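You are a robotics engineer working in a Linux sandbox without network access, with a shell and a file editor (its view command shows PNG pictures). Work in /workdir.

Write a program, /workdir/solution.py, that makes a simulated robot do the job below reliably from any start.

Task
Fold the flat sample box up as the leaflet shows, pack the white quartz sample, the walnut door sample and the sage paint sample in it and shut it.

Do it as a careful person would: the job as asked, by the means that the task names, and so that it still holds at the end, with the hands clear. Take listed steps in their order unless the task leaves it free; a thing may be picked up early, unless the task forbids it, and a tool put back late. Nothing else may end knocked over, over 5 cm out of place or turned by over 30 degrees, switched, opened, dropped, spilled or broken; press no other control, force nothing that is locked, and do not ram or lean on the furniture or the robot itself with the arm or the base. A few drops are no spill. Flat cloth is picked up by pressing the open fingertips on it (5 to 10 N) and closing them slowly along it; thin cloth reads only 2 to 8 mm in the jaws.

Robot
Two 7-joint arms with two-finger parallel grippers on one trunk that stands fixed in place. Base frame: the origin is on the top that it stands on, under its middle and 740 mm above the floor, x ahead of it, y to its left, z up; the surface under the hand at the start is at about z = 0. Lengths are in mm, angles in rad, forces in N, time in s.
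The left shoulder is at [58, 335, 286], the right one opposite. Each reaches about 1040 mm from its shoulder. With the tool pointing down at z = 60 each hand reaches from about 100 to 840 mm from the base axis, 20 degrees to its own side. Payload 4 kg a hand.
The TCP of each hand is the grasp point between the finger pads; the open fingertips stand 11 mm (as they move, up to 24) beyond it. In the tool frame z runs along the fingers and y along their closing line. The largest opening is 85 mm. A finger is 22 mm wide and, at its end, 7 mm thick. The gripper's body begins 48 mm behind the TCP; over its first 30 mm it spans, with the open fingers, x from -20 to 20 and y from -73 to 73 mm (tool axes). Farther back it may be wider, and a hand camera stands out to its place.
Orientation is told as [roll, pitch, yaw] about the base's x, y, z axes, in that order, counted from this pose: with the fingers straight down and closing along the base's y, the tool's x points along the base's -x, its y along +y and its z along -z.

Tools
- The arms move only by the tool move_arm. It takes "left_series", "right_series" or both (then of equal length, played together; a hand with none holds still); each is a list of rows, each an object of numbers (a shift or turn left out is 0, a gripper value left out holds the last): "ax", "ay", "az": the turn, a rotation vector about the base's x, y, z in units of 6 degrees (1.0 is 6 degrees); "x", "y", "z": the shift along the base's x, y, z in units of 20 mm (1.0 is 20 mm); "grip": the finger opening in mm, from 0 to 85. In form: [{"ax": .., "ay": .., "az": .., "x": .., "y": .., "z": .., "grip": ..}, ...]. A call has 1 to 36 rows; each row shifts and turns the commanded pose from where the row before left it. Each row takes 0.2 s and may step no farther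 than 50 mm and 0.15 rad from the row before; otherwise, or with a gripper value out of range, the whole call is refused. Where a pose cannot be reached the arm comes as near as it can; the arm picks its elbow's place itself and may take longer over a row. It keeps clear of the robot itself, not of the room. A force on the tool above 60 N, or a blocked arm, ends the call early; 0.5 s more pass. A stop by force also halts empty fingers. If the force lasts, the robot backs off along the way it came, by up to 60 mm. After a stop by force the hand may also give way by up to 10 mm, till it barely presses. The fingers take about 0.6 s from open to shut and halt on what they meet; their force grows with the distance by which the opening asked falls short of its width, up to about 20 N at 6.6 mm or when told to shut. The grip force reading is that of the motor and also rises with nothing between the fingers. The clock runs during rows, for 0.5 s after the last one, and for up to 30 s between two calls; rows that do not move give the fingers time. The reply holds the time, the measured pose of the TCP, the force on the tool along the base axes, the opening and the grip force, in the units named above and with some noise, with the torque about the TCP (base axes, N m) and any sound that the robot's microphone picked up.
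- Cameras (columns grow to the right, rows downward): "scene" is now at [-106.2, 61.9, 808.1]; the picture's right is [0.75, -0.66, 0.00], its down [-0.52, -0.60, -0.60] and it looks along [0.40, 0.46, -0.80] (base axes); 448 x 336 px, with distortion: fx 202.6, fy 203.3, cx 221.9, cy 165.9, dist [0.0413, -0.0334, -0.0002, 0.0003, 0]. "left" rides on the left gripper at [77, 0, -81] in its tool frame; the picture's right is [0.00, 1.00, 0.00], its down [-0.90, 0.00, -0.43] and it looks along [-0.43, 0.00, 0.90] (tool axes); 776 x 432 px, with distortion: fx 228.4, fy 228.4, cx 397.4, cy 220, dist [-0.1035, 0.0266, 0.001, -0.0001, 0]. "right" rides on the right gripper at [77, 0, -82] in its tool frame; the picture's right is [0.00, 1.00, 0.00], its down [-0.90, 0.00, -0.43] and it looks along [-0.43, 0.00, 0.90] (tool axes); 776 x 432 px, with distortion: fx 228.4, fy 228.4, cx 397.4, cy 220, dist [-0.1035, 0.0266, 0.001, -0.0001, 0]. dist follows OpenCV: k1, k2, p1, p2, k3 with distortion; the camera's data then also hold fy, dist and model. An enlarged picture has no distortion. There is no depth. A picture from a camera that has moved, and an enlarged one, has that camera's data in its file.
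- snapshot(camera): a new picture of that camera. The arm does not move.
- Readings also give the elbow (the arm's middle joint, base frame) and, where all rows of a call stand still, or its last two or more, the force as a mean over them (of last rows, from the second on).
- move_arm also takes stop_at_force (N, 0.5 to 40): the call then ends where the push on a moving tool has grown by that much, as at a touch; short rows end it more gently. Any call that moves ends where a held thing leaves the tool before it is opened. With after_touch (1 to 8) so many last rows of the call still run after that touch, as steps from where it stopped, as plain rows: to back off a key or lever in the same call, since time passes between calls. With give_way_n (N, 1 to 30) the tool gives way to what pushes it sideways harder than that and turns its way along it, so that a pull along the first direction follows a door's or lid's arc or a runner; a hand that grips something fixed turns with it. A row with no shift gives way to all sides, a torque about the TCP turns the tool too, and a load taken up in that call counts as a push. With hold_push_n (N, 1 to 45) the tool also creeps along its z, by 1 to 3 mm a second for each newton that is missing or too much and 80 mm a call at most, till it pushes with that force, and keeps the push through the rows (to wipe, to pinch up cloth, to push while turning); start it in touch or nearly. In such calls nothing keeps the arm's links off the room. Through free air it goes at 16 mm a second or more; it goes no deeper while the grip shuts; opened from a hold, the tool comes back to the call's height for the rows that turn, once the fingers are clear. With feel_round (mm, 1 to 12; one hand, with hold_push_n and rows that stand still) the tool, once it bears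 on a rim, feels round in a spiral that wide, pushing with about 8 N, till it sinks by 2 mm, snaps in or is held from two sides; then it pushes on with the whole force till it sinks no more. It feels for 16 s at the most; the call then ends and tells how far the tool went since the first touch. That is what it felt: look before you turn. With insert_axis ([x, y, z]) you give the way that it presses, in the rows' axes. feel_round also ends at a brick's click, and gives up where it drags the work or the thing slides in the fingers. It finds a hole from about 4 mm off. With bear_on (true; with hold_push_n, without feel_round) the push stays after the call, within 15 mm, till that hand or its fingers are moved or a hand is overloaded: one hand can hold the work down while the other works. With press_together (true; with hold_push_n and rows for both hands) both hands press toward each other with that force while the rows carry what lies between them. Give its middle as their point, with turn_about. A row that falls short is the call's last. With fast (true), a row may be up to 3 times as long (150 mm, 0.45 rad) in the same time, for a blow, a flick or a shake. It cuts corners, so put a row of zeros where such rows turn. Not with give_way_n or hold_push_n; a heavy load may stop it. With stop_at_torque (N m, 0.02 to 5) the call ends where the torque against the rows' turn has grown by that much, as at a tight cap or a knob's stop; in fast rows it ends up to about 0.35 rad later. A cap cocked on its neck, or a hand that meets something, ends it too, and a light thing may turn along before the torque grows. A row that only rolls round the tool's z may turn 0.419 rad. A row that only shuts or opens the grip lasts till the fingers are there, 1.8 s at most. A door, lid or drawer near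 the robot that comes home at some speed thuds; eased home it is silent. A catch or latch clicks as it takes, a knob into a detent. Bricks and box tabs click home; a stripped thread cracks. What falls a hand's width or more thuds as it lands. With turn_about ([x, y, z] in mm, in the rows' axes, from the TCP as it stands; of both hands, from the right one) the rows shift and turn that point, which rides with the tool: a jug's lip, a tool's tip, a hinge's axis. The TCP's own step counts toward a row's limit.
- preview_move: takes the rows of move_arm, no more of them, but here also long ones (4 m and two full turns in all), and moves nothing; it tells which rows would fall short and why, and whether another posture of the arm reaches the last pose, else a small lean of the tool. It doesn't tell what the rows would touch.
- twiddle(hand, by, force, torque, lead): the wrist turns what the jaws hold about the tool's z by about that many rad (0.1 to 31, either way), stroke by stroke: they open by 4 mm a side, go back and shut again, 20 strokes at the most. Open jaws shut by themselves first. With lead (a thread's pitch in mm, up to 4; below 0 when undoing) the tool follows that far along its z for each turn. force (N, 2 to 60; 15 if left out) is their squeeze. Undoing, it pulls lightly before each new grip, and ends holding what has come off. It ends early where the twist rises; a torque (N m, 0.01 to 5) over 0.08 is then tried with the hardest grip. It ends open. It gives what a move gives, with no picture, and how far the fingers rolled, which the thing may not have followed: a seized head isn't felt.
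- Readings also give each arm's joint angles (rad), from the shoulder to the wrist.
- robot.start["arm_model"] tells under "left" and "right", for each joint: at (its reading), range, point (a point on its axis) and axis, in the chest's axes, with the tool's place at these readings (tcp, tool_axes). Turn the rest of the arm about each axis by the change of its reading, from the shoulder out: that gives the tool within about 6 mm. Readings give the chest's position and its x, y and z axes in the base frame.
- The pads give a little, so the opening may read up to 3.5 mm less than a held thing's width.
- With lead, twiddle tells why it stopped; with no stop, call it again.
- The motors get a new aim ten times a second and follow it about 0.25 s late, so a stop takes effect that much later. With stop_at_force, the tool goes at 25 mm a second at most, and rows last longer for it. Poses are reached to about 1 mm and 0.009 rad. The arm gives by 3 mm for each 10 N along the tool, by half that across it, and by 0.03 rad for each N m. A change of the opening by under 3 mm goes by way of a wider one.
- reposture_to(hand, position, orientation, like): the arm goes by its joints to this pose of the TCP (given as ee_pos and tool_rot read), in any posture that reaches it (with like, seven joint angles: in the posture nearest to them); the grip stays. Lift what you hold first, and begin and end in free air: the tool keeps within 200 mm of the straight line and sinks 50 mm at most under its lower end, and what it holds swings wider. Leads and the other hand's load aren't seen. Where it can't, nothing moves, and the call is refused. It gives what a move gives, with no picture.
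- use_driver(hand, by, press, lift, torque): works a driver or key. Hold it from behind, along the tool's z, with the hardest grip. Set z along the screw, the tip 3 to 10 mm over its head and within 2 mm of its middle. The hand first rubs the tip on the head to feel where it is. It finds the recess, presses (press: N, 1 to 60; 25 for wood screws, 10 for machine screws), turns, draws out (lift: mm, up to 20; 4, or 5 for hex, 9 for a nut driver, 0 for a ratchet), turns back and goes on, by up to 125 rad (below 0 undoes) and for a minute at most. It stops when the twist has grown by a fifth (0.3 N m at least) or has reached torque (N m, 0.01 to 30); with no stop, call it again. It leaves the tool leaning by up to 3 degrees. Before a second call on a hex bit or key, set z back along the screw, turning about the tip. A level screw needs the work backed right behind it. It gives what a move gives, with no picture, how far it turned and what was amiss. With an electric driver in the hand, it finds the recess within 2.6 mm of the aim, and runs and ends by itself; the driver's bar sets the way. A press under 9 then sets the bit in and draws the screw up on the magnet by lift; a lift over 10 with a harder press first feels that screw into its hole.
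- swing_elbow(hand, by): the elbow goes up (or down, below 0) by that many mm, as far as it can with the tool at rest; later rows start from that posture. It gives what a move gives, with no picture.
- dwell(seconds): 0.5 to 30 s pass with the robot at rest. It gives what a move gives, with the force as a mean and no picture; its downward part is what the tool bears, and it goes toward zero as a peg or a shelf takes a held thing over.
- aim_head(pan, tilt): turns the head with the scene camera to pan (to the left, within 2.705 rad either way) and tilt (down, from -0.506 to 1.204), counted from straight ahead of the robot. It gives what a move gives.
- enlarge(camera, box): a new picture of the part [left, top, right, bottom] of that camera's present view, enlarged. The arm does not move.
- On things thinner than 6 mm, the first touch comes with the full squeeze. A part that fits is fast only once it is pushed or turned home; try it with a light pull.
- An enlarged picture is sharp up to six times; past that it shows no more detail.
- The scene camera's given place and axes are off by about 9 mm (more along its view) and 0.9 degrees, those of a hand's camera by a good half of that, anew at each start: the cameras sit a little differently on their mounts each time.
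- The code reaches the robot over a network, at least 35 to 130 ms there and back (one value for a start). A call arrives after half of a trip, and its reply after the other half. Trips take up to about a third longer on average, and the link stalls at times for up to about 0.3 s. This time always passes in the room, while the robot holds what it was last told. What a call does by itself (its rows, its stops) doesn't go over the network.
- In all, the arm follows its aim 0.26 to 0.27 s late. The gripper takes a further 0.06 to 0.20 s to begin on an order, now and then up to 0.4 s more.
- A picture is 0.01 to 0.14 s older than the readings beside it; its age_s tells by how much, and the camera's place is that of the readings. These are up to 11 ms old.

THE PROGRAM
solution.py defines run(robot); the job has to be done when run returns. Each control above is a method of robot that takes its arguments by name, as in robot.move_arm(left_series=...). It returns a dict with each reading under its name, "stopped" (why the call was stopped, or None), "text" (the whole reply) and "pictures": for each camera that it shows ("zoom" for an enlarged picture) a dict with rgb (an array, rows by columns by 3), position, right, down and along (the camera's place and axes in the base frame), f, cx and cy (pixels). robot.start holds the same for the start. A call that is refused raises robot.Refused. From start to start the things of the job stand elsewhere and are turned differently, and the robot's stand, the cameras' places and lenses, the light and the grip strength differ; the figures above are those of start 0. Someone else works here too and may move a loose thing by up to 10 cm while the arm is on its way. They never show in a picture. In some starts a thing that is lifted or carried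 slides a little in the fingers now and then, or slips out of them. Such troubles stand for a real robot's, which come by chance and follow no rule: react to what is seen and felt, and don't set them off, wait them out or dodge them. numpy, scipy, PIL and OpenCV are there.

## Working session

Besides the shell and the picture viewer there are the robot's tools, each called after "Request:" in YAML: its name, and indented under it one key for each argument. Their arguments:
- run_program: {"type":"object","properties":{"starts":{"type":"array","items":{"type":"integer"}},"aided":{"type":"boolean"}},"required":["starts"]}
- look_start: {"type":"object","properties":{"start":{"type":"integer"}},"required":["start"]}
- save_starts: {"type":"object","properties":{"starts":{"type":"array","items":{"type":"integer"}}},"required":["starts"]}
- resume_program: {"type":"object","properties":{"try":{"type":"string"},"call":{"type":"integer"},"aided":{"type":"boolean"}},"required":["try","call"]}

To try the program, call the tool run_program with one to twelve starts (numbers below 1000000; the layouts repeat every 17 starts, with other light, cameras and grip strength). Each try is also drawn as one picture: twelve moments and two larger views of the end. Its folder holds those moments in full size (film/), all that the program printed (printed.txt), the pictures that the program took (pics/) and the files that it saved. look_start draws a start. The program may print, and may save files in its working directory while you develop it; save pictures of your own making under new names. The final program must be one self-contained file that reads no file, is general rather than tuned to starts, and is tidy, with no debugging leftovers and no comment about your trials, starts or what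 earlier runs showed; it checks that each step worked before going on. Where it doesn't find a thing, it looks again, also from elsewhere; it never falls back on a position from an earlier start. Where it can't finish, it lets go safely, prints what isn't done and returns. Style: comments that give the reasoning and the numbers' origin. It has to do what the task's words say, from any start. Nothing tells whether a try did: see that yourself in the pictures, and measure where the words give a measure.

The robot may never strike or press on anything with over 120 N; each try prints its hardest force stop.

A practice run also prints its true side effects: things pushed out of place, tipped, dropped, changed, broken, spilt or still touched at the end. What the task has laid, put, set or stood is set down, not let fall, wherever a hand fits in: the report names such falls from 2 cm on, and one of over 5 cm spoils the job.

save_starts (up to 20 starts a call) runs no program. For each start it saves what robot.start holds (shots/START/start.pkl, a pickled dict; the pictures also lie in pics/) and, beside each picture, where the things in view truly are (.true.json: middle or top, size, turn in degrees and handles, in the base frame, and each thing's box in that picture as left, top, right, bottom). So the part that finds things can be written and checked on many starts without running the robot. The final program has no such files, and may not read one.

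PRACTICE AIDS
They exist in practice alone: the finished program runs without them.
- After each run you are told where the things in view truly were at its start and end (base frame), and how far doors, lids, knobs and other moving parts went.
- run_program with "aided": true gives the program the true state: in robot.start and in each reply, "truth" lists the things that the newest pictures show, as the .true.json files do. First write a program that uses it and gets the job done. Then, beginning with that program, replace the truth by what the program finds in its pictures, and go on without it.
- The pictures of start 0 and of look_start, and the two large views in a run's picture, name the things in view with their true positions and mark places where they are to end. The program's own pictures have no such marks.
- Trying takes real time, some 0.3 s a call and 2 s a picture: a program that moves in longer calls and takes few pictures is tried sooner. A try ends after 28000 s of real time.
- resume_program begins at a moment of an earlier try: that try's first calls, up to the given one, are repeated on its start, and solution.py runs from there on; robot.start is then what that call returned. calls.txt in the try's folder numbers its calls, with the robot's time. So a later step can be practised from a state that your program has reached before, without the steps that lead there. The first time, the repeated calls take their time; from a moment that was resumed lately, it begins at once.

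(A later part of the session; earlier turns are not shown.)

```bash
cd /workdir && cat dev/src/10_geometry.py dev/src/20_arm.py dev/src/30_box.py
```

```text
import itertools

import cv2
import numpy as np
from scipy import ndimage, optimize, sparse
from scipy.sparse import csgraph
from scipy.spatial.transform import Rotation

HANDS = ("left", "right")
OTHER = {"left": "right", "right": "left"}
EX, EY, UP = np.eye(3)
TOOL_DOWN = np.diag([-1.0, 1.0, -1.0])  # the tool's axes where tool_rot reads zero


class Trouble(Exception):
    """A step did not work; the caller may try it again or give up."""


# --------------------------------------------------------------------------- geometry

def unit(v):
    return v / np.maximum(np.linalg.norm(v, axis=-1, keepdims=True), 1e-9)


def turn(axis, degrees):
    """Rotation matrices about one axis, by one angle or by an array of them."""
    angle = np.radians(np.asarray(degrees, float))
    vectors = angle.reshape(-1, 1) * unit(np.asarray(axis, float))
    return Rotation.from_rotvec(vectors).as_matrix().reshape(angle.shape + (3, 3))


def rotvec(R):
    return Rotation.from_matrix(R.reshape(-1, 3, 3)).as_rotvec().reshape(R.shape[:-2] + (3,))


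def tool_axes(z, y):
    """The tool's rotation with the fingers along z, closing as nearly along y as can be."""
    z = unit(np.asarray(z, float))
    y = unit(y - z * (z @ y))
    return np.column_stack([np.cross(y, z), y, z])


def wrap(degrees, period=360.0):
    return (degrees + period / 2) % period - period / 2


def placed(place):
    """Rotation and shift of a place (x, y, yaw in degrees) on the table."""
    place = np.asarray(place, float)
    return turn(UP, place[..., 2]), place * [1.0, 1.0, 0.0]


class Solids:
    """A set of oriented boxes with rounded edges; a box with two zero sizes is a rod."""

    def __init__(self, items=()):
        self.items = list(items)  # each: middle, axes (columns), half sizes, rounding

    def __add__(self, other):
        return Solids(self.items + other.items)

    def moved(self, R, t):
        return Solids((R @ c + t, R @ A, h, r) for c, A, h, r in self.items)

    def distance(self, points):
        """How far each point is from the nearest solid (zero, less the rounding, inside)."""
        flat = np.ascontiguousarray(points.reshape(-1, 3).T, np.float32)
        best = np.full(flat.shape[1], 1e4, np.float32)
        for c, A, half, rounding in self.items:
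            q = np.abs(np.float32(A.T) @ flat - np.float32(A.T @ c)[:, None])
            q = np.maximum(q - np.float32(half)[:, None], 0)
            np.minimum(best, np.sqrt((q * q).sum(0)) - rounding, out=best)
        return best.reshape(points.shape[:-1])


def solid(middle, half, axes=np.eye(3), rounding=0.0):
    return np.asarray(middle, float), axes, np.asarray(half, float), rounding


def gap_between(a, radii_a, b, radii_b):
    """Smallest gap between sphere sets a (n, s, 3) and b (m, t, 3), as an n by m table."""
    fa, fb = np.float32(a.reshape(-1, 3)), np.float32(b.reshape(-1, 3))
    squared = (fa * fa).sum(1)[:, None] + (fb * fb).sum(1) - 2 * fa @ fb.T
    gaps = np.sqrt(np.maximum(squared, 0)).reshape(a.shape[:2] + b.shape[:2])
    gaps -= np.float32(radii_b)
    return (gaps.min(3) - np.float32(radii_a)[:, None]).min(1)


# --------------------------------------------------------------------------- the arms

TIP = 24.0  # the shut fingertips stand this far beyond the TCP
TIP_HALF = np.array([11.0, 7.0])  # half sizes of the shut pair of fingertips, tool x and y

# Spheres round the hand, measured in pictures of it: x, y when shut, y when open, z, radius
# (tool frame). The first FINGER_SPHERES are the fingers' ends, which are meant to touch things.
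HAND_SPHERES = np.array(
    [(0, s * shut, s * wide, z, r) for shut, wide, z, r in
     [(1, 47, 14, 10), (2, 50, 0, 12), (14, 52, -20, 16), (30, 58, -40, 19), (43, 57, -59, 20),
      (24, 52, -78, 22)] for s in (-1, 1)]
    + [(0, 0, 0, -66, 24), (0, 0, 0, -110, 40), (0, 0, 0, -150, 44), (84, 0, 0, -97, 24),
       (54, 0, 0, -100, 22), (-36, 0, 0, -104, 26), (54, 24, 24, -155, 28),
       (54, -24, -24, -155, 28), (0, 0, 0, -200, 42), (0, 0, 0, -255, 44), (0, 0, 0, -309, 52)],
    float)
FINGER_SPHERES = 4
# Spheres along the forearm (wrist to elbow) and the upper arm (elbow to shoulder).
FOREARM = np.array([0.2, 0.4, 0.6, 0.8, 1.0])
UPPER_ARM = np.array([0.17, 0.34, 0.51, 0.68])
HAND_RADII = HAND_SPHERES[:, 4]
LINK_RADII = np.array([44, 44, 46, 50, 62, 54, 52, 52, 54], float)
RADII = np.r_[HAND_RADII, LINK_RADII]


def tip_reach(opening):
    """How far the fingertips stand beyond the TCP: they swing on links 57.5 mm long."""
    return np.sqrt(57.5 ** 2 - (np.asarray(opening) / 2 - 5.5) ** 2) - 33.2


def hand_spheres(P, R, opening):
    """Middles of the hand's spheres for TCP poses of any batch shape."""
    share = np.broadcast_to(np.asarray(opening, float) / 85.0, P.shape[:-1])[..., None]
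    x, shut, wide, z = HAND_SPHERES[:, :4].T
    shorter = (TIP - tip_reach(85.0 * share)) * (z > -10)
    local = np.stack([x + 0 * share, shut + (wide - shut) * share, z - shorter], -1)
    return P[..., None, :] + local @ np.swapaxes(R, -1, -2)


class Arm:
    """Kinematics of one arm, from the model that the robot reports; all of it takes batches."""

    def __init__(self, start, hand):
        model = start["arm_model"][hand]
        chest = np.array(start["chest position"], float)
        points = np.vstack([model["point"], model["tcp"]]) + chest
        axes, tool = np.array(model["axis"], float), np.array(model["tool_axes"], float).T
        for i in range(6, -1, -1):  # undo the joints: the arm then points straight up
            back = turn(axes[i], -np.degrees(model["at"][i]))
            points[i + 1:] = points[i] + (points[i + 1:] - points[i]) @ back.T
            axes[i + 1:] = axes[i + 1:] @ back.T
            tool = back @ tool
        self.foot, self.offsets, self.tool = points[0], np.diff(points, axis=0), tool
        self.signs = np.sign(axes.sum(1))  # the joints turn about z and y by turns
        self.limits = np.array(model["range"], float)
        self.shoulder = np.array([points[0, 0], points[0, 1], points[1, 2]])
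        self.upper, self.fore, self.hand = np.diff(points[[1, 3, 5, 7], 2])

    def forward(self, q):
        """Points on the joints' axes, these axes, and the TCP's position and rotation."""
        q = np.asarray(q, float) * self.signs
        X, Y, Z = (np.broadcast_to(e, q.shape[:-1] + (3,)) for e in np.eye(3))
        at, points, axes = self.foot + 0 * X, [], []
        for i in range(7):
            c, s = np.cos(q[..., i, None]), np.sin(q[..., i, None])
            points.append(at)
            axes.append((Y if i % 2 else Z) * self.signs[i])
            if i % 2:
                X, Z = c * X - s * Z, s * X + c * Z
            else:
                X, Y = c * X + s * Y, c * Y - s * X
            at = at + X * self.offsets[i, 0] + Y * self.offsets[i, 1] + Z * self.offsets[i, 2]
        return np.stack(points, -2), np.stack(axes, -2), at, np.stack([X, Y, Z], -1) @ self.tool

    def step(self, q, P, R):
        """One least-motion step toward a pose, which is how the robot picks its elbow's place."""
        points, axes, at, rot = self.forward(q)
        J = np.concatenate([np.cross(axes, at[..., None, :] - points) / 1000, axes], -1)
        twist = 0.5 * np.cross(rot, np.broadcast_to(R, rot.shape), axis=-2).sum(-1)
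        error = np.concatenate([(P - at) / 1000, twist], -1)
        gain = np.linalg.solve(np.swapaxes(J, -1, -2) @ J + 2e-5 * np.eye(6), error[..., None])
        return q + np.clip((J @ gain)[..., 0], -0.4, 0.4), np.abs(error).max(-1)

    def follow(self, q, P, R):
        """Joint angles along a finely cut tool path (batch, k, ...), and whether it kept to it."""
        path, kept = [], True
        for k in range(P.shape[-2]):
            for _ in range(3):
                q, error = self.step(q, P[..., k, :], R[..., k, :, :])
            path.append(q)
            kept = kept & (error < 0.004)
        return np.stack(path, -2), kept

    def elbow(self, P, R, swivel):
        """Wrist, elbow, and the room (mm) left to the limits of the elbow and wrist joints."""
        wrist = P - self.hand * R[..., 2]
        span = np.linalg.norm(wrist - self.shoulder, axis=-1, keepdims=True)
        line = (wrist - self.shoulder) / span
        along = np.minimum((self.upper ** 2 - self.fore ** 2 + span ** 2) / (2 * span), self.upper)
        high = unit(UP - line * line[..., 2:])
        aside = np.cos(swivel) * high + np.sin(swivel) * np.cross(line, high)
        elbow = self.shoulder + along * line + np.sqrt(np.maximum(
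            self.upper ** 2 - along ** 2, 0)) * aside
        bend = np.arccos(np.clip((unit(wrist - elbow) * R[..., 2]).sum(-1), -1, 1))
        span = span[..., 0]
        # The folded elbow holds the wrist 243 mm from the shoulder, the straight one 735 mm.
        room = np.minimum(np.minimum(span - 243, 722 - span), (self.limits[5, 1] - bend) * 150)
        return wrist, elbow, room

    def postures(self, P, R, swivel):
        """The two sets of joint angles (wrist flipped or not) for one pose and elbow place."""
        wrist, elbow, _ = self.elbow(P, R, swivel)
        upper, fore = unit(elbow - self.shoulder), unit(wrist - elbow)
        a1, a2 = np.arctan2(upper[1], upper[0]), np.arccos(upper[2])
        if upper[:2] @ (wrist - self.shoulder)[:2] < 0:  # the upper arm leans back
            a1, a2 = a1 + np.pi, -a2
        F = Rotation.from_euler("ZY", [a1, a2]).as_matrix()
        f = F.T @ fore
        a3, a4 = np.arctan2(f[1], f[0]), np.arccos(np.clip(f[2], -1, 1))
        M = (F @ Rotation.from_euler("ZY", [a3, a4]).as_matrix()).T @ R @ self.tool.T
        a5, a6 = np.arctan2(M[1, 2], M[0, 2]), np.arccos(np.clip(M[2, 2], -1, 1))
        a7 = np.arctan2(M[2, 1], -M[2, 0])
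        q = np.array([[a1, a2, a3, a4, a5, a6, a7], [a1, a2, a3, a4, a5 + np.pi, -a6, a7 + np.pi]])
        q = wrap(q * self.signs, 2 * np.pi)
        for _ in range(5):  # takes up the links' small sideways offsets
            q, _ = self.step(q, P, R)
        return q

    def link_spheres(self, wrist, elbow):
        wrist, elbow = wrist[..., None, :], elbow[..., None, :]
        return np.concatenate([wrist + FOREARM[:, None] * (elbow - wrist),
                               elbow + UPPER_ARM[:, None] * (self.shoulder - elbow)], -2)

    def spheres(self, q, opening):
        points, _, P, R = self.forward(q)
        links = self.link_spheres(points[..., 5, :], points[..., 3, :])
        return np.concatenate([hand_spheres(P, R, opening), links], -2)

    def joint_room(self, q):
        """Room to the nearest joint limit, as mm at 150 mm from the joint."""
        return 150 * np.minimum(q - self.limits[:, 0], self.limits[:, 1] - q).min(-1)


# --------------------------------------------------------------------------- the box

# The blank, measured in pictures of it. Its frame: origin under the middle of the floor,
# x toward the front wall, z up. The card is 3 mm thick and creases in its middle plane.
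CARD = 3.0
FLOOR_X, FLOOR_Y, WALL = 96.5, 91.5, 50.0
TOP_X, INNER_X, INNER_END = 147.7, 154.4, 201.0
LID_X, FLAP_X, FLAP_END = -147.6, -330.8, -374.0
LID_Y, WING_END = 87.7, 131.5
EAR_X, EAR = 93.0, 57.0
SIDES = {"left": -1, "right": 1}


def make_panels():
    """name: parent, a point of the crease, the way from it to the free edge, the outline."""
    def mirrored(half):
        return half + [(x, -y) for x, y in reversed(half)]

    panels = {
        "floor": (None, (0, 0), (1, 0), mirrored([(-FLOOR_X, FLOOR_Y), (FLOOR_X, FLOOR_Y)])),
        "front wall": ("floor", (FLOOR_X, 0), (1, 0),
                       mirrored([(FLOOR_X, FLOOR_Y), (TOP_X, FLOOR_Y)])),
        "wall top": ("front wall", (TOP_X, 0), (1, 0), mirrored([(TOP_X, 88), (INNER_X, 88)])),
        "inner wall": ("wall top", (INNER_X, 0), (1, 0),
                       mirrored([(INNER_X, 88), (INNER_END, 86)])),
        "back wall": ("floor", (-FLOOR_X, 0), (-1, 0),
                      mirrored([(LID_X, FLOOR_Y), (-FLOOR_X, FLOOR_Y)])),
        "lid": ("back wall", (LID_X, 0), (-1, 0), mirrored([(FLAP_X, LID_Y), (LID_X, LID_Y)])),
        "lid flap": ("lid", (FLAP_X, 0), (-1, 0), mirrored([(FLAP_END, 71), (FLAP_X, 83)])),
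    }
    for side, s in SIDES.items():
        hinge, edge = s * FLOOR_Y, s * (FLOOR_Y + WALL)
        panels[side + " side"] = ("floor", (0, hinge), (0, s), [
            (-EAR_X, hinge), (EAR_X, hinge), (EAR_X, edge), (-EAR_X, edge)])
        for end, e in (("front", 1), ("back", -1)):
            panels[f"{side} {end} ear"] = (side + " side", (e * EAR_X, s * 116), (e, 0), [
                (e * x, s * y) for x, y in [(EAR_X, 94), (EAR_X + EAR, 94), (EAR_X + EAR, 127),
                                            (134, 138), (EAR_X, 139.5)]])
        panels[side + " lid wing"] = ("lid", (-240, s * LID_Y), (0, s), [
            (x, s * y) for x, y in [(-150, LID_Y), (-156, 99), (-170, 112), (-197, 126),
                                    (-222, WING_END), (-307, WING_END), (-324, LID_Y)]])
    return panels


PANELS = make_panels()
EARS = [name for name in PANELS if name.endswith("ear")]
WINGS = [side + " lid wing" for side in SIDES]
ROLL = ["front wall", "wall top", "inner wall"]


def crease(name):
    """A point of a panel's crease, the way to its free edge and the axis that folds it up."""
    _, point, out, _ = PANELS[name]
    out = np.array([*out, 0.0])
    return np.array([*point, CARD / 2]), out, np.cross(out, UP)


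def outline(name, height=CARD / 2):
    return np.array([(x, y, height) for x, y in PANELS[name][3]], float)


def panel_frames(angles):
    """For each panel the rotation and shift from its flat place to its folded one."""
    frames = {"floor": (np.eye(3), np.zeros(3))}
    for name, (parent, *_) in PANELS.items():
        if parent:
            point, _, axis = crease(name)
            R, t = frames[parent]
            fold = turn(axis, angles.get(name, 0.0))
            frames[name] = (R @ fold, t + R @ (point - fold @ point))
    return frames


def raised_solids(angles, without=()):
    """The panels that stand off the table, in the box's frame."""
    items = []
    for name, (R, t) in panel_frames(angles).items():
        flat = outline(name)
        if name not in without and (flat @ R.T + t)[:, 2].max() > 6:
            low, high = flat.min(0), flat.max(0)
            items.append(solid(R @ (low + high) / 2 + t, (high - low) / 2, R, CARD / 2))
    return Solids(items)


def box_points(angles, spacing=22.0):
    """Points all along the panels' edges, in the box's frame."""
    points = []
    for name, (R, t) in panel_frames(angles).items():
        corners = outline(name) @ R.T + t
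        for a, b in zip(corners, np.roll(corners, -1, 0)):
            count = int(np.linalg.norm(b - a) / spacing) + 1
            points.append(np.linspace(a, b, count, endpoint=False))
    return np.vstack(points)
```

```bash
cd /workdir && cat dev/src/40_plan.py dev/src/45_strokes.py
```

```text
# --------------------------------------------------------------------------- planning

SWIVELS = (0.0, -0.45, 0.45)  # elbow places that are tried, in rad from its highest
MARGIN = 8.0  # least room (mm) between the spheres and the furniture, or to a joint's limit
ARM_GAP = 14.0  # least room between the two arms

# The robot's own fixed parts: the arms' columns, the head's foot, its bracket, pole and head.
ROBOT_BODY = Solids([
    solid((60, 330, 145), (0, 0, 145), rounding=52),
    solid((60, -330, 145), (0, 0, 145), rounding=52),
    solid((0, 0, 30), (0, 0, 30), rounding=50),
    solid((-9, 0, 105), (76, 20, 15), rounding=10),
    solid((-79, 0, 452), (0, 0, 357), turn(EY, -13.1), 34),
    solid((-150, 0, 790), (0, 0, 0), rounding=150)])


def densify(P, R, opening, step, angle=0.13):
    """Cuts a path of poses into steps of at most `step` mm and `angle` rad, without the first."""
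    opening = np.broadcast_to(np.asarray(opening, float), len(P))
    parts = [[], [], []]
    for k in range(1, len(P)):
        swing = rotvec(R[k] @ R[k - 1].T)
        count = int(np.ceil(max(np.linalg.norm(P[k] - P[k - 1]) / step,
                                np.linalg.norm(swing) / angle, 1)))
        t = np.arange(1, count + 1) / count
        parts[0].append(P[k - 1] + t[:, None] * (P[k] - P[k - 1]))
        parts[1].append(Rotation.from_rotvec(t[:, None] * swing).as_matrix() @ R[k - 1])
        parts[2].append(opening[k - 1] + t * (opening[k] - opening[k - 1]))
    return [np.concatenate(part) for part in parts]


class Ways:
    """The ways in which a hand could make one stroke: its key poses, in the frame of the work.

    `make(*choice)` gives the poses and openings for each of `choices`, (cost, choice) pairs.
    Ways in which the hand would meet the table or `beside` are left out at once.
    """

    def __init__(self, make, choices, beside=Solids(), room=3.0):
        choices = list(choices)
        P, R, opening = (np.array(a, float) for a in zip(*(make(*c) for _, c in choices)))
        balls = hand_spheres(P, R, opening)
        free = np.minimum(beside.distance(balls), balls[..., 2]) - HAND_RADII
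        keep = np.flatnonzero(free[..., FINGER_SPHERES:].min((1, 2)) > room)
        self.P, self.R, self.opening, self.balls = P[keep], R[keep], opening[keep], balls[keep]
        self.cost = np.array([choices[i][0] for i in keep], float)
        self.choices = [choices[i][1] for i in keep]

    def rate(self, arm, place, room, raised, margin):
        """The ways open to an arm, best first: their numbers, swivels, scores and spheres."""
        R, t = placed(place)
        P, rot = self.P @ R.T + t, R @ self.R
        span = np.linalg.norm(P - arm.hand * rot[..., 2] - arm.shoulder, axis=-1)
        index = np.flatnonzero(((span > 243 + margin) & (span < 722 - margin)).all(1))
        balls = self.balls[index] @ R.T + t
        free = (room.distance(balls) - HAND_RADII).min((1, 2), initial=1e3)
        index, balls, free = (a[free > margin] for a in (index, balls, free))
        found = []
        for swivel in SWIVELS:
            wrist, elbow, spare = arm.elbow(P[index], rot[index], swivel)
            links = arm.link_spheres(wrist, elbow)
            clear = np.minimum((room + raised).distance(links), links[..., 2]) - LINK_RADII
            least = np.minimum(free, np.minimum(clear.min(2), spare).min(1, initial=1e3))
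            score = np.minimum(least, 30) - self.cost[index] - 8 * abs(swivel)
            found.append([a[least > margin] for a in (
                index, np.full(len(index), swivel), score, np.concatenate([balls, links], -2))])
        found = [np.concatenate(a) for a in zip(*found)]
        order = np.argsort(-found[2], kind="stable")
        return [a[order] for a in found]

    def path(self, index, place):
        R, t = placed(place)
        return self.P[index] @ R.T + t, R @ self.R[index], self.opening[index]


class Step:
    """One piece of work: what the working hand does, and where the other may hold the box down."""

    def __init__(self, name, work, hold, swept, raised, after):
        self.name, self.work, self.hold = name, work, hold
        self.swept = swept  # the panels in all their stages, which the holding hand keeps off
        self.raised = raised  # standing panels, which the arms have to pass
        self.after = after  # the creases' angles that it should leave

    def pairs(self, arms, place, room, margin=MARGIN):
        """Who does what and how, best first: (score, worker, way, swivel, hold, swivel)."""
        raised = self.raised.moved(*placed(place))
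        found = []
        for worker in HANDS:
            ways, swivels, scores, balls = self.work.rate(arms[worker], place, room, raised, margin)
            if not len(ways):
                continue
            if self.hold is None:
                found += [(s, worker, w, v, None, None) for w, v, s in zip(ways, swivels, scores)]
                continue
            holds = self.hold.rate(arms[OTHER[worker]], place, room, raised, margin)
            if not len(holds[0]):
                continue
            # A spread of each hand's ways is compared, to keep the table of gaps small.
            mine, theirs = spread(len(ways), 10), spread(len(holds[0]), 60)
            swept = balls[mine].reshape(len(mine), -1, 3)
            gaps = gap_between(swept, np.tile(RADII, balls.shape[1]), holds[3][theirs, -1], RADII)
            total = scores[mine, None] + holds[2][theirs] + 0.5 * np.minimum(gaps, 50)
            for i, j in zip(*np.nonzero(gaps > ARM_GAP + margin - MARGIN)):
                found.append((total[i, j], worker, ways[mine[i]], swivels[mine[i]],
                              holds[0][theirs[j]], holds[1][theirs[j]]))
        return sorted(found, key=lambda pair: -pair[0])


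def spread(count, most):
    """At most `most` indices below `count`, thickest near the start."""
    if count <= most:
        return np.arange(count)
    t = np.arange(most)
    return t + ((count - most) * (t / (most - 1)) ** 2).astype(int)


def posture_room(arm, q, opening, around, working=False):
    """Least room (mm) of postures to the table, `around`, the joints' ends and the arm itself."""
    balls = arm.spheres(q, opening)
    height = balls[..., 2].copy()
    if working:
        height[..., :len(HAND_RADII)] = 1e3  # the hand's own height is part of the stroke
    free = np.minimum(around.distance(balls), height) - RADII
    hand, upper = balls[..., :len(HAND_RADII) - 2, None, :], balls[..., None, -len(UPPER_ARM):, :]
    own = np.linalg.norm(hand - upper, axis=-1) - HAND_RADII[:-2, None] - RADII[-len(UPPER_ARM):]
    return np.minimum(np.minimum(free.min(-1), own.min((-1, -2))), arm.joint_room(q) + MARGIN / 2)


def arm_solids(arm, q, opening):
    """An arm at rest as an obstacle to the other one."""
    return Solids(solid(c, (0, 0, 0), rounding=r + ARM_GAP - MARGIN)
                  for c, r in zip(arm.spheres(q, opening), RADII))


def joint_line(a, b, step=0.05):
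    return np.linspace(a, b, int(np.abs(b - a).max() / step) + 2)


def find_route(arm, start, goal, room_of, rng):
    """Joint waypoints round everything that room_of sees, or None: two trees grown to meet."""
    ends = room_of(np.array([start, goal])) - 1.5

    def free(a, b):
        # Away from its ends a route keeps twice the usual room, since it is driven fast.
        line = joint_line(a, b)
        gone = np.stack([np.abs(line - q).max(1) for q in (start, goal)], 1)
        return (room_of(line) > np.minimum(ends + 40 * gone, 2 * MARGIN).min(1)).all()

    def raised(q, by):
        _, _, P, R = arm.forward(q)
        P = P + np.linspace(0, by, 8)[:, None] * UP
        return arm.follow(q, P, np.broadcast_to(R, (8, 3, 3)))[0][-1]

    if free(start, goal):
        return [start, goal]
    trees = [[(start, None)], [(goal, None)]]
    for tree in trees:  # straight up is nearly always the way out
        for by in (70, 70, 80, 80):
            higher = raised(tree[-1][0], by)
            if free(tree[-1][0], higher):
                tree.append((higher, len(tree) - 1))

    def branch(tree, i):
        return [] if i is None else branch(tree, tree[i][1]) + [tree[i][0]]

    def meeting():
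        for i, j in sorted(itertools.product(*(range(len(t)) for t in trees)), key=sum):
            yield i, j
        for n in range(900):
            side = n % 2
            aim = start + rng.random() * (goal - start) + rng.normal(0, 0.3 + n / 600, 7)
            near = int(np.argmin([np.abs(q - aim).max() for q, _ in trees[side]]))
            base = trees[side][near][0]
            new = base + (aim - base) * min(1, 0.5 / np.abs(aim - base).max())
            if free(base, new):
                trees[side].append((new, near))
                other = int(np.argmin([np.abs(q - new).max() for q, _ in trees[1 - side]]))
                yield (other, len(trees[1]) - 1) if side else (len(trees[0]) - 1, other)

    for i, j in meeting():
        if free(trees[0][i][0], trees[1][j][0]):
            route = branch(trees[0], i) + branch(trees[1], j)[::-1]
            short = [0]
            while short[-1] < len(route) - 1:
                short.append(next(k for k in range(len(route) - 1, short[-1], -1)
                                  if k == short[-1] + 1 or free(route[short[-1]], route[k])))
            return [route[k] for k in short]
    return None


# --------------------------------------------------------------------------- the strokes

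HOVER = 78.0  # fingertip height that clears the standing walls
LEANS = (0, -12, 12, -24, 24, -34, 34)


def hold_ways(spots, beside):
    """Shut fingertips press the card on the table; they lean only the way that they are stiff."""
    def make(spot, heading, lean, roll):
        R = turn(UP, heading) @ turn(EY, lean) @ turn(UP, roll) @ TOOL_DOWN
        low = np.abs(R[2, :2]) @ TIP_HALF
        tip = np.array([(*spot, HOVER), (*spot, CARD)]) + low * UP
        return tip - TIP * R[:, 2], [R, R], [0, 0]

    choices = [(lean * 0.25 + lean ** 2 / 200 + 2 * (roll > 0), (spot, heading, lean, roll))
               for spot in spots for heading in range(0, 360, 30) for lean in (0, 14, 27, 38)
               for roll in (0, 180) if lean or not roll]
    return Ways(make, choices, beside, room=8.0)


class EdgeStroke:
    """Shut fingertips that work on a panel from beyond its free edge, narrow side first.

    Points are (way out from the crease, height) of the fingertips' leading lower edge.
    """

    def __init__(self, name, along, lean, flip):
        point, self.out, axis = crease(name)
        self.origin = point * [1, 1, 0] + along * axis
        self.R = turn(self.out, lean) @ tool_axes(-UP, flip * axis)
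        self.edge = (TIP * self.R[:, 2] - TIP_HALF[0] * self.out
                     - TIP_HALF[1] * abs(self.R[2, 1]) * UP)

    def poses(self, points):
        points = np.array(points, float)
        P = self.origin + points[:, :1] * self.out + points[:, 1:] * UP - self.edge
        return P, np.repeat(self.R[None], len(P), 0), np.zeros(len(P))


def push_points(length, deepest, under=14.0):
    """Where the fingertips go to push a slightly raised panel over to `deepest` degrees.

    Up to the upright their side bears on the panel's edge, then their end on its back.
    """
    points = [(length + 14, 2.0), (length - 4, 2.0)]
    for a in np.radians(np.linspace(36, deepest, int((deepest - 36) / 9) + 2)):
        radius = length - under * np.clip((np.degrees(a) - 70) / 25, 0, 1)
        drop = under * np.clip((95 - np.degrees(a)) / 25, 0, 1)
        points.append((radius * np.cos(a) + CARD / 2 * np.sin(a),
                       CARD / 2 * (1 - np.cos(a)) + radius * np.sin(a) - drop))
    return points


def edge_ways(name, points, alongs, beside):
    """Ways for an EdgeStroke through `points`, from and to a place above the walls."""
    points = np.array(points, float)
    keys = points[np.linspace(0, len(points) - 1, 4).astype(int)]
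    keys = np.vstack([(keys[0, 0] + 8, HOVER), (keys[0, 0] + 8, 0), keys[1:],
                      (keys[-1, 0], HOVER + 10)])
    choices = [(abs(lean) * 0.2 + lean ** 2 / 150 + abs(along) * 0.04, (along, lean, flip))
               for along in alongs for lean in LEANS for flip in (-1, 1)]
    return Ways(lambda *choice: EdgeStroke(name, *choice).poses(keys), choices, beside)


def ear_path(name, angles, sweep, heading, lean, roll):
    """The side of the shut fingers takes an ear round its upright crease, through `sweep`."""
    R = turn(UP, heading) @ turn(EY, lean) @ turn(UP, roll) @ TOOL_DOWN
    side, shift = panel_frames(angles)[PANELS[name][0]]
    point, out, axis = crease(name)
    point[1] = np.sign(point[1]) * (FLOOR_Y + 25)  # half way up: the linkage clears the walls
    fingers = np.array(list(itertools.product((-11, 11), (-7, 7), (0, -24)))) @ R.T
    tips = []
    for angle in sweep:
        fold = side @ turn(axis, angle)
        back = -fold[:, 2]
        standoff = CARD / 2 - (fingers @ back).min()
        tips.append(side @ point + shift + 38 * fold @ out + standoff * back)
    tips = np.array(tips)
    tips[:, 2] = 25 + np.abs(R[2, :2]) @ TIP_HALF
    tips = np.vstack([tips[0] * [1, 1, 0] + HOVER * UP, tips, tips[-1] * [1, 1, 0] + HOVER * UP])
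    return tips - TIP * R[:, 2], np.repeat(R[None], len(tips), 0), np.zeros(len(tips))


def ear_ways(name, angles, sweep, beside):
    choices = [(lean * 0.25 + lean ** 2 / 150, (heading, lean, roll))
               for heading in range(0, 360, 45) for lean in (0, 14, 26)
               for roll in (0, 90, 180, 270) if lean or not roll]
    return Ways(lambda *choice: ear_path(name, angles, sweep, *choice), choices, beside)


# Raising the front: the fingertips follow the inner wall, which curls in ahead of the front
# wall since the two creases on top are the softer pair. Points are from the front crease.
FRONT_PUSH = [(118, 2), (100, 2), (90, 9), (78, 17), (62, 28), (44, 43), (22, 57), (0, 64),
              (-16, 68), (-29, 66), (-36, 58)]

# Rolling the inner wall in: the jaws straddle the wall top. The inner finger takes the inner
# wall round, and the outer one keeps the front wall up. Each line: the inner fingertip's place
# (from the front crease), the tool's tilt outward, the opening.
ROLL_PATH = np.array([(62, 92, 46, 56), (58, 74, 46, 56), (4, 80, 46, 56), (-32, 72, 46, 54),
                      (-40, 56, 36, 51), (-37, 37, 22, 42), (-25, 24, 10, 27), (-8, 19, 0, 9)],
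                     float)


def roll_path(along, lean, flip):
    P, R = [], []
    for x, z, tilt, opening in ROLL_PATH:
        upright = turn(EY, tilt) @ tool_axes(-UP, flip * EX)
        middle = np.array([FLOOR_X + x, along, z]) + opening / 2 * flip * upright[:, 1]
        leaning = upright @ turn(EY, lean * flip)
        P.append(middle - TIP_HALF[0] * abs(np.sin(np.radians(lean))) * upright[:, 2]
                 - tip_reach(opening) * leaning[:, 2])
        R.append(leaning)
    return (np.array(P + [P[-1] + (HOVER - 15) * UP]), np.array(R + R[-1:]),
            np.r_[ROLL_PATH[:, 3], 30])


def roll_ways(beside):
    choices = [(abs(lean) * 0.3 + lean ** 2 / 100, (0, lean, flip))
               for lean in LEANS[:5] for flip in (-1, 1)]
    return Ways(roll_path, choices, beside)


# How deep each crease is folded, and where it then comes to rest: card springs back to about
# 0.58 of its deepest fold less 6 degrees. A side cannot go deeper, or its ears hit the table.
DEEPEST = {"side": 146.0, "ear": 156.0, "wing": 162.0, "flap": 166.0}
FLOOR_SPOTS = [(0, 0), (-50, -45), (-50, 45), (50, -45), (50, 45)]
LID_SPOTS = [(-240, 0), (-190, -40), (-190, 40), (-290, -40), (-290, 40), (-175, 0)]


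def rest_angle(deepest):
    return 0.58 * deepest - 6


def panel_length(name):
    point, out, _ = crease(name)
    return ((outline(name) - point) @ out).max()


def make_step(name, angles):
    """The step that folds the named panel (or "roll"), with the box standing as `angles` say."""
    kind = name.split()[-1]
    moving = [name] + [ear for ear in EARS if PANELS[ear][0] == name]
    spots, stages = FLOOR_SPOTS, []
    if kind in DEEPEST:
        after = {name: rest_angle(DEEPEST[kind])}
        stages = [{name: 90}, {name: DEEPEST[kind]}]
    elif name == "front wall":
        moving, after = ROLL, dict(zip(ROLL, (45, 22, 22)))
        stages = [dict(zip(ROLL, (90, 45, 45)))]
    else:
        moving, after = ROLL, dict.fromkeys(ROLL, 90)
        stages = [dict(zip(ROLL, (90, 45, 45)))]
    beside = raised_solids(angles, without=moving)
    if kind == "ear":
        work = ear_ways(name, angles, [angles.get(name, 0) - 22, 40, 100, DEEPEST[kind]], beside)
    elif name == "roll":
        work = roll_ways(beside)
    elif name == "front wall":
        work = edge_ways(name, FRONT_PUSH, (0,), beside)
    else:
        alongs = {"side": (0, -50, 50), "wing": (0, -22, 22), "flap": (0, -35, 35)}[kind]
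        work = edge_ways(name, push_points(panel_length(name), DEEPEST[kind]), alongs, beside)
        if kind != "side":
            spots = LID_SPOTS
    swept = sum((raised_solids({**angles, **stage}, set(PANELS) - set(moving))
                 for stage in stages), raised_solids(angles))
    return Step(name, work, hold_ways(spots, swept), swept, Solids(), after)


TRAY_STEPS = ["left side", "right side"] + EARS + ["front wall", "roll"]
LID_STEPS = WINGS + ["lid flap"]
```

```bash
cd /workdir && cat dev/src/50_motion.py dev/src/70_job.py
```

```text
# --------------------------------------------------------------------------- moving

class Hands:
    """Sends paths of TCP poses to the robot and keeps its newest readings."""

    def __init__(self, robot):
        self.robot, self.reply = robot, robot.start
        self.arms = {hand: Arm(robot.start, hand) for hand in HANDS}
        self.aim = {hand: self.pose(hand) for hand in HANDS}  # rows count from the last aim
        self.grip = {hand: min(self.width(hand), 85.0) for hand in HANDS}

    def pose(self, hand):
        angles = self.reply[hand + "_tool_rot"]
        return (np.array(self.reply[hand + "_ee_pos"], float),
                Rotation.from_euler("xyz", angles).as_matrix() @ TOOL_DOWN)

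    def joints(self, hand):
        return np.array(self.reply[hand + "_joint angles"], float)

    def force(self, hand):
        return np.array(self.reply[hand + "_ft_force"], float)

    def width(self, hand):
        return float(self.reply[hand + "_grip_width"])

    def move(self, hand, P, R=None, opening=None, step=45.0, angle=0.14, **options):
        """Goes through the poses in rows of at most `step` mm; tells why it stopped, if it did."""
        P = np.reshape(P, (-1, 3))
        R = np.broadcast_to(self.aim[hand][1] if R is None else R, (len(P), 3, 3))
        opening = np.broadcast_to(self.grip[hand] if opening is None else opening, len(P))
        P, R, opening = densify(np.vstack([self.aim[hand][0], P]),
                                np.concatenate([self.aim[hand][1][None], R]),
                                np.r_[self.grip[hand], opening], step, angle)
        done = 0
        while done < len(P):
            rows, (at, facing) = [], self.aim[hand]
            for k in range(done, min(done + 36, len(P))):
                values = np.r_[(P[k] - at) / 20, np.degrees(rotvec(R[k] @ facing.T)) / 6]
                rows.append(dict(zip(("x", "y", "z", "ax", "ay", "az"), values.tolist())))
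                # The jaws take a step of under 3 mm by way of a wider opening, so gather those.
                change = abs(opening[k] - self.grip[hand])
                if change >= 3.5 or (change > 0.5 and k == len(P) - 1):
                    rows[-1]["grip"] = self.grip[hand] = float(np.clip(opening[k], 0, 85))
                at, facing = P[k], R[k]
            done += len(rows)
            self.reply = self.robot.move_arm(**{hand + "_series": rows}, **options)
            self.aim[hand] = at, facing
            why = self.reply["stopped"] or ("out of reach" in self.reply["text"] and "out of reach")
            if why or "hold_push_n" in options:
                self.aim[hand] = self.pose(hand)
            if why:
                return why
        return None

    def must_move(self, hand, P, R=None, opening=None, **options):
        why = self.move(hand, P, R, opening, **options)
        if why:
            raise Trouble(f"the {hand} hand was stopped: {why}")

    def shift(self, hand, by, **options):
        return self.move(hand, self.aim[hand][0] + by, **options)

    def wait(self, hand, rows=2, **options):
        """Rows that stand still: the arm catches up, and the force is read as a mean."""
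        return self.move(hand, np.tile(self.aim[hand][0], (rows, 1)), **options)

    def set_grip(self, hand, opening):
        self.grip[hand] = float(opening)
        self.reply = self.robot.move_arm(**{hand + "_series": [{"grip": float(opening)}]})

    def reposture(self, hand, q):
        _, _, P, R = self.arms[hand].forward(q)
        angles = Rotation.from_matrix(R @ TOOL_DOWN).as_euler("xyz")
        try:
            self.reply = self.robot.reposture_to(hand=hand, position=P.tolist(),
                                                 orientation=angles.tolist(), like=q.tolist())
        except self.robot.Refused as refusal:
            raise Trouble(f"the {hand} arm refused a posture: {refusal}")
        self.aim[hand] = self.pose(hand)
        if self.reply["stopped"]:
            raise Trouble(f"the {hand} arm was stopped: {self.reply['stopped']}")

    def travel(self, hand, goal, around, rng, opening=None):
        """Takes an arm through free air to the posture `goal`; False if there is no route."""
        arm = self.arms[hand]
        widths = {self.grip[hand], self.grip[hand] if opening is None else opening}

        def room_of(q):
            return np.min([posture_room(arm, q, width, around) for width in widths], axis=0)

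        start = self.joints(hand)
        route = find_route(arm, start, goal, room_of, rng)
        if route is None:
            return False
        line = np.vstack([joint_line(a, b, 0.06)[1:] for a, b in zip(route, route[1:])])
        _, _, P, R = arm.forward(line)
        # Rows are three times as quick as reposture_to, but the elbow then goes its own way.
        drifted, kept = arm.follow(start, P, R)
        rest = joint_line(drifted[-1], goal)
        least = min(MARGIN + 4, room_of(np.array([start, goal])).min() - 3)
        if (kept and np.abs(goal - drifted[-1]).max() < 0.8
                and room_of(np.vstack([drifted, rest])).min() > least):
            keys = row_indices(P, R)
            self.must_move(hand, P[keys], R[keys], opening, step=49.0, angle=0.148)
            if np.abs(self.joints(hand) - goal).max() > 0.12:
                self.reposture(hand, goal)
        else:
            if opening is not None and abs(opening - self.grip[hand]) > 1:
                self.set_grip(hand, opening)
            for a, b in zip(route, route[1:]):
                # In short pieces, so that it has no cause to pick a path of its own.
                _, _, P, _ = arm.forward(joint_line(a, b))
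                pieces = int(np.linalg.norm(np.diff(P, axis=0), axis=1).sum() / 250) + 1
                for q in np.linspace(a, b, pieces + 1)[1:]:
                    self.reposture(hand, q)
        return True


def row_indices(P, R):
    """Thins a finely cut path out to the poses that one row each can reach."""
    keys, last = [0], 0
    for k in range(1, len(P) - 1):
        turned = np.linalg.norm(rotvec(R[k + 1] @ R[last].T))
        if np.linalg.norm(P[k + 1] - P[last]) > 48 or turned > 0.145:
            keys.append(k)
            last = k
    return keys + [len(P) - 1]


# --------------------------------------------------------------------------- the job

HOLD_FORCE = 40.0  # N; card on the table has a friction of 0.4, so this holds 16 N and more
EDGE_FORCE = 18.0  # N against a panel's edge: friction then lifts it, which takes 4 N


class Job:
    def __init__(self, robot):
        self.hands = Hands(robot)
        self.arms = self.hands.arms
        self.seen = Eyes(self.hands)
        self.rng = np.random.default_rng(0)
        self.holder = None  # the hand that bears on the box

    # ---- getting into place

    def box_solids(self):
        return raised_solids(self.seen.angles).moved(*placed(self.seen.place))

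    def around(self, hand):
        """Everything that this arm has to pass, the other arm too."""
        other = OTHER[hand]
        return (self.seen.room + self.seen.sample_solids() + self.box_solids()
                + arm_solids(self.arms[other], self.hands.joints(other), self.hands.grip[other]))

    def posture_for(self, hand, ways, index, swivel, around, place):
        """A posture from which the arm, left to itself, makes the stroke; and its spheres."""
        arm = self.arms[hand]
        P, R, opening = ways.path(index, place)
        starts = arm.postures(P[0], R[0], swivel)
        P, R, opening = densify(P, R, opening, 20.0, 0.1)
        paths, kept = arm.follow(starts, P, R)
        room = posture_room(arm, paths, opening, around, working=True).min(1)
        good = np.flatnonzero(kept & (room > MARGIN / 2) & (arm.joint_room(starts) > MARGIN))
        if not len(good):
            return None
        best = min(good, key=lambda i: np.abs(starts[i] - self.hands.joints(hand)).max())
        return starts[best], arm.spheres(paths[best], opening)

    def let_go(self):
        if self.holder:
            hand, self.holder = self.holder, None
            self.hands.aim[hand] = self.hands.pose(hand)
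            self.hands.must_move(hand, self.hands.aim[hand][0] + np.outer([6, HOVER - CARD], UP))

    def rest_postures(self, hand):
        """Postures with the elbow high and the hand hanging, turned to all sides but the back."""
        signs, roll = self.arms[hand].signs, self.hands.joints(hand)[6]
        return np.array([np.r_[np.array([a, lift, 0, bend, 0, 2.9 - bend - lift]) * signs[:6],
                               np.clip(roll, -2.6, 2.6)]
                         for a in np.radians(range(-120, 121, 15))
                         for lift, bend in ((0.0, 1.5), (-0.35, 1.75))])

    def make_way(self, hand, swept):
        """Moves an idle arm out of the spheres that the other one is going to sweep."""
        arm, now = self.arms[hand], self.hands.joints(hand)
        rests = np.vstack([now, self.rest_postures(hand)])
        swept = swept.reshape(1, -1, 3)
        gaps = gap_between(arm.spheres(rests, self.hands.grip[hand]), RADII, swept,
                           np.tile(RADII, swept.shape[1] // len(RADII)))[:, 0]
        if gaps[0] > 2 * ARM_GAP:
            return
        room = posture_room(arm, rests, self.hands.grip[hand], self.around(hand))
        cost = np.abs(rests - now).max(1) - np.minimum(gaps, 200) / 200 - np.minimum(room, 60) / 60
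        for i in np.argsort(cost):
            if i and gaps[i] > 3 * ARM_GAP and room[i] > 2 * MARGIN:
                if self.hands.travel(hand, rests[i], self.around(hand), self.rng):
                    return
        raise Trouble(f"the {hand} arm finds no place to wait in")

    def go_to(self, hand, posture, opening):
        """Travels there; if the other arm is idle and bars the way, it steps aside first."""
        other, arm = OTHER[hand], self.arms[hand]
        if self.holder != other:
            self.make_way(other, arm.spheres(posture, opening))
        if self.hands.travel(hand, posture, self.around(hand), self.rng, opening):
            return
        if self.holder != other:
            self.make_way(other, arm.spheres(joint_line(self.hands.joints(hand), posture), opening))
            if self.hands.travel(hand, posture, self.around(hand), self.rng, opening):
                return
        raise Trouble(f"the {hand} arm finds no route")

    def with_present_hold(self, step, room):
        """A way to do the step while the holding hand stays where it is, or None."""
        if not self.holder or step.hold is None:
            return None
        hand, place = OTHER[self.holder], self.seen.place
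        R, t = placed(place)
        P, rot = self.hands.pose(self.holder)
        spot = R.T @ (P + TIP * rot[:, 2] - t)
        holding = self.arms[self.holder].spheres(self.hands.joints(self.holder), 0)
        spots = step.hold.P[:, -1] + TIP * step.hold.R[:, -1, :, 2]
        if (np.linalg.norm(spots - spot, axis=1).min() > 20
                or (step.swept.distance((holding - t) @ R) - RADII)[FINGER_SPHERES:].min() < 8):
            return None
        ways, swivels, scores, _ = step.work.rate(self.arms[hand], place, room,
                                                  step.raised.moved(R, t), MARGIN)
        for way, swivel in list(zip(ways, swivels))[:12]:
            found = self.posture_for(hand, step.work, way, swivel, room, place)
            if found and gap_between(found[1], RADII, holding[None], RADII).min() > ARM_GAP:
                return hand, way, found[0]
        return None

    def take_places(self, step):
        """Puts one hand on the box and the other at the start of its stroke; returns that hand
        and the choice of its way."""
        room = self.seen.room + self.seen.sample_solids()
        found = self.with_present_hold(step, room)
        if found:
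            hand, way, posture = found
            if self.hands.travel(hand, posture, self.around(hand), self.rng,
                                 step.work.opening[way, 0]):
                self.seen.look(hand)
                return hand, step.work.choices[way]
        self.let_go()
        place, postures = self.seen.place, {}

        def posture(hand, ways, way, swivel):
            key = hand, id(ways), way, swivel
            if key not in postures and len(postures) < 40:
                postures[key] = self.posture_for(hand, ways, way, swivel, room, place)
            return postures.get(key)

        for _, hand, way, swivel, hold, hold_swivel in step.pairs(self.arms, place, room):
            work = posture(hand, step.work, way, swivel)
            if not work:
                continue
            if hold is None:
                self.make_way(OTHER[hand], work[1])
                break
            press = posture(OTHER[hand], step.hold, hold, hold_swivel)
            if press and gap_between(work[1], RADII, press[1], RADII).min() > ARM_GAP / 2:
                self.go_to(OTHER[hand], press[0], 0)
                self.seen.look(OTHER[hand])
                self.press(OTHER[hand], step.hold, hold)
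                break
        else:
            raise Trouble("the arms cannot get at it")
        self.go_to(hand, work[0], step.work.opening[way, 0])
        self.seen.look(hand)
        return hand, step.work.choices[way]

    def press(self, hand, ways, way):
        P, R, _ = ways.path(way, self.seen.place)
        self.hands.must_move(hand, [P[0], P[1] + 10 * UP], R[0], step=30.0)
        self.hands.must_move(hand, P[1] + UP, step=5.0)
        self.holder = hand
        self.hands.wait(hand, 8, hold_push_n=HOLD_FORCE, bear_on=True, insert_axis=[0, 0, -1])
        if self.hands.force(hand)[2] < HOLD_FORCE / 2:
            raise Trouble("the holding hand does not bear on the box")

    def stroke(self, hand, poses, **options):
        """Moves through poses given in the box's frame."""
        P, R, opening = poses
        turned, shift = placed(self.seen.place)
        self.hands.must_move(hand, P @ turned.T + shift, turned @ R, opening, **options)

    # ---- folding

    def lift_edge(self, hand, edge, length, crease_at=0.0):
        """Gets a panel that lies flat off the table, by friction on its edge.

        The fingertips find the table and then the edge, press toward the crease and rise in an
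        arc round it. The card keeps enough of that bend for them to get under it afterwards.
        """
        hands, end = self.hands, crease_at + length
        out = placed(self.seen.place)[0] @ edge.out
        self.stroke(hand, edge.poses([(end + 18, HOVER), (end + 18, 12)]), step=30.0)
        if not hands.shift(hand, -18 * UP, step=3.0, stop_at_force=3.0):
            raise Trouble("the fingertips did not find the table")
        hands.aim[hand] = hands.aim[hand][0] - 0.7 * UP, hands.aim[hand][1]
        hands.aim[hand] = hands.aim[hand][0] + 0.7 * UP, hands.aim[hand][1]
        if not hands.shift(hand, -0.7 * UP - 36 * out, step=3.0, stop_at_force=5.0):
            raise Trouble("the fingertips did not find the edge")
        self.note("edge", hand)
        hands.shift(hand, -11 * out - 0.7 * UP, step=4.0)
        for _ in range(3):
            hands.wait(hand)
            push = hands.force(hand) @ out
            self.note("push", hand)
            if abs(push - EDGE_FORCE) < 2:
                break
            hands.shift(hand, np.clip(push - EDGE_FORCE, -8, 8) * 0.8 * out, step=4.0)
        start = hands.aim[hand][0]
        give = (hands.pose(hand)[0] - start) @ out  # how far the arm has bent under the push
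        a = np.radians(np.arange(5, 56, 5))[:, None]
        arc = start + (give - length) * (1 - np.cos(a)) * out + (length - 0.4 * give) * np.sin(a) * UP
        hands.must_move(hand, arc, step=5.0)
        self.note("arc", hand)
        hands.must_move(hand, arc[-1] + (length * 0.43 + give + 14) * out + 4 * UP, step=15.0)
        self.note("released", hand)

    def fold_flat_panel(self, name):
        step = make_step(name, self.seen.angles)
        hand, choice = self.take_places(step)
        edge = EdgeStroke(name, *choice)
        if name == "front wall":
            self.lift_edge(hand, edge, INNER_END - TOP_X, TOP_X - FLOOR_X)
            points = FRONT_PUSH
        else:
            self.lift_edge(hand, edge, panel_length(name))
            points = push_points(panel_length(name), DEEPEST[name.split()[-1]])
        self.stroke(hand, edge.poses([(points[0][0], 12), points[0]]), step=15.0)
        self.stroke(hand, edge.poses(points), step=7.0)
        self.note("deepest", hand)
        x, z = points[-1]
        self.stroke(hand, edge.poses([(x + 12, z + 30), (x + 30, HOVER + 30)]), step=20.0)
        self.note("done", hand)

    def fold_ear(self, name):
        step = make_step(name, self.seen.angles)
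        hand, choice = self.take_places(step)
        angles = self.seen.angles
        sweep = np.linspace(angles.get(name, 0) - 22, DEEPEST["ear"], 14)
        P, R, opening = ear_path(name, angles, sweep, *choice)
        self.stroke(hand, (P[:2], R[:2], opening[:2]), step=20.0)
        self.stroke(hand, (P[2:-1], R[2:-1], opening[2:-1]), step=12.0)
        self.note("deepest", hand)
        P, R, opening = ear_path(name, angles, [120, 85], *choice)
        self.stroke(hand, (P[1:], R[1:], opening[1:]), step=20.0)
        self.note("done", hand)

    def roll_front(self):
        hand, choice = self.take_places(make_step("roll", self.seen.angles))
        P, R, opening = roll_path(*choice)
        for k in range(len(P) - 1):
            self.stroke(hand, (P[k:k + 1], R[k:k + 1], opening[k:k + 1]), step=7.0, angle=0.06)
            self.note(f"roll {k}", hand, True)
        self.hands.set_grip(hand, 0)
        self.note("squeezed", hand, True)
        self.hands.set_grip(hand, 30)
        self.note("opened", hand)
        self.stroke(hand, (P[-1:], R[-1:], opening[-1:]), step=20.0)
        self.note("done", hand, True)
```

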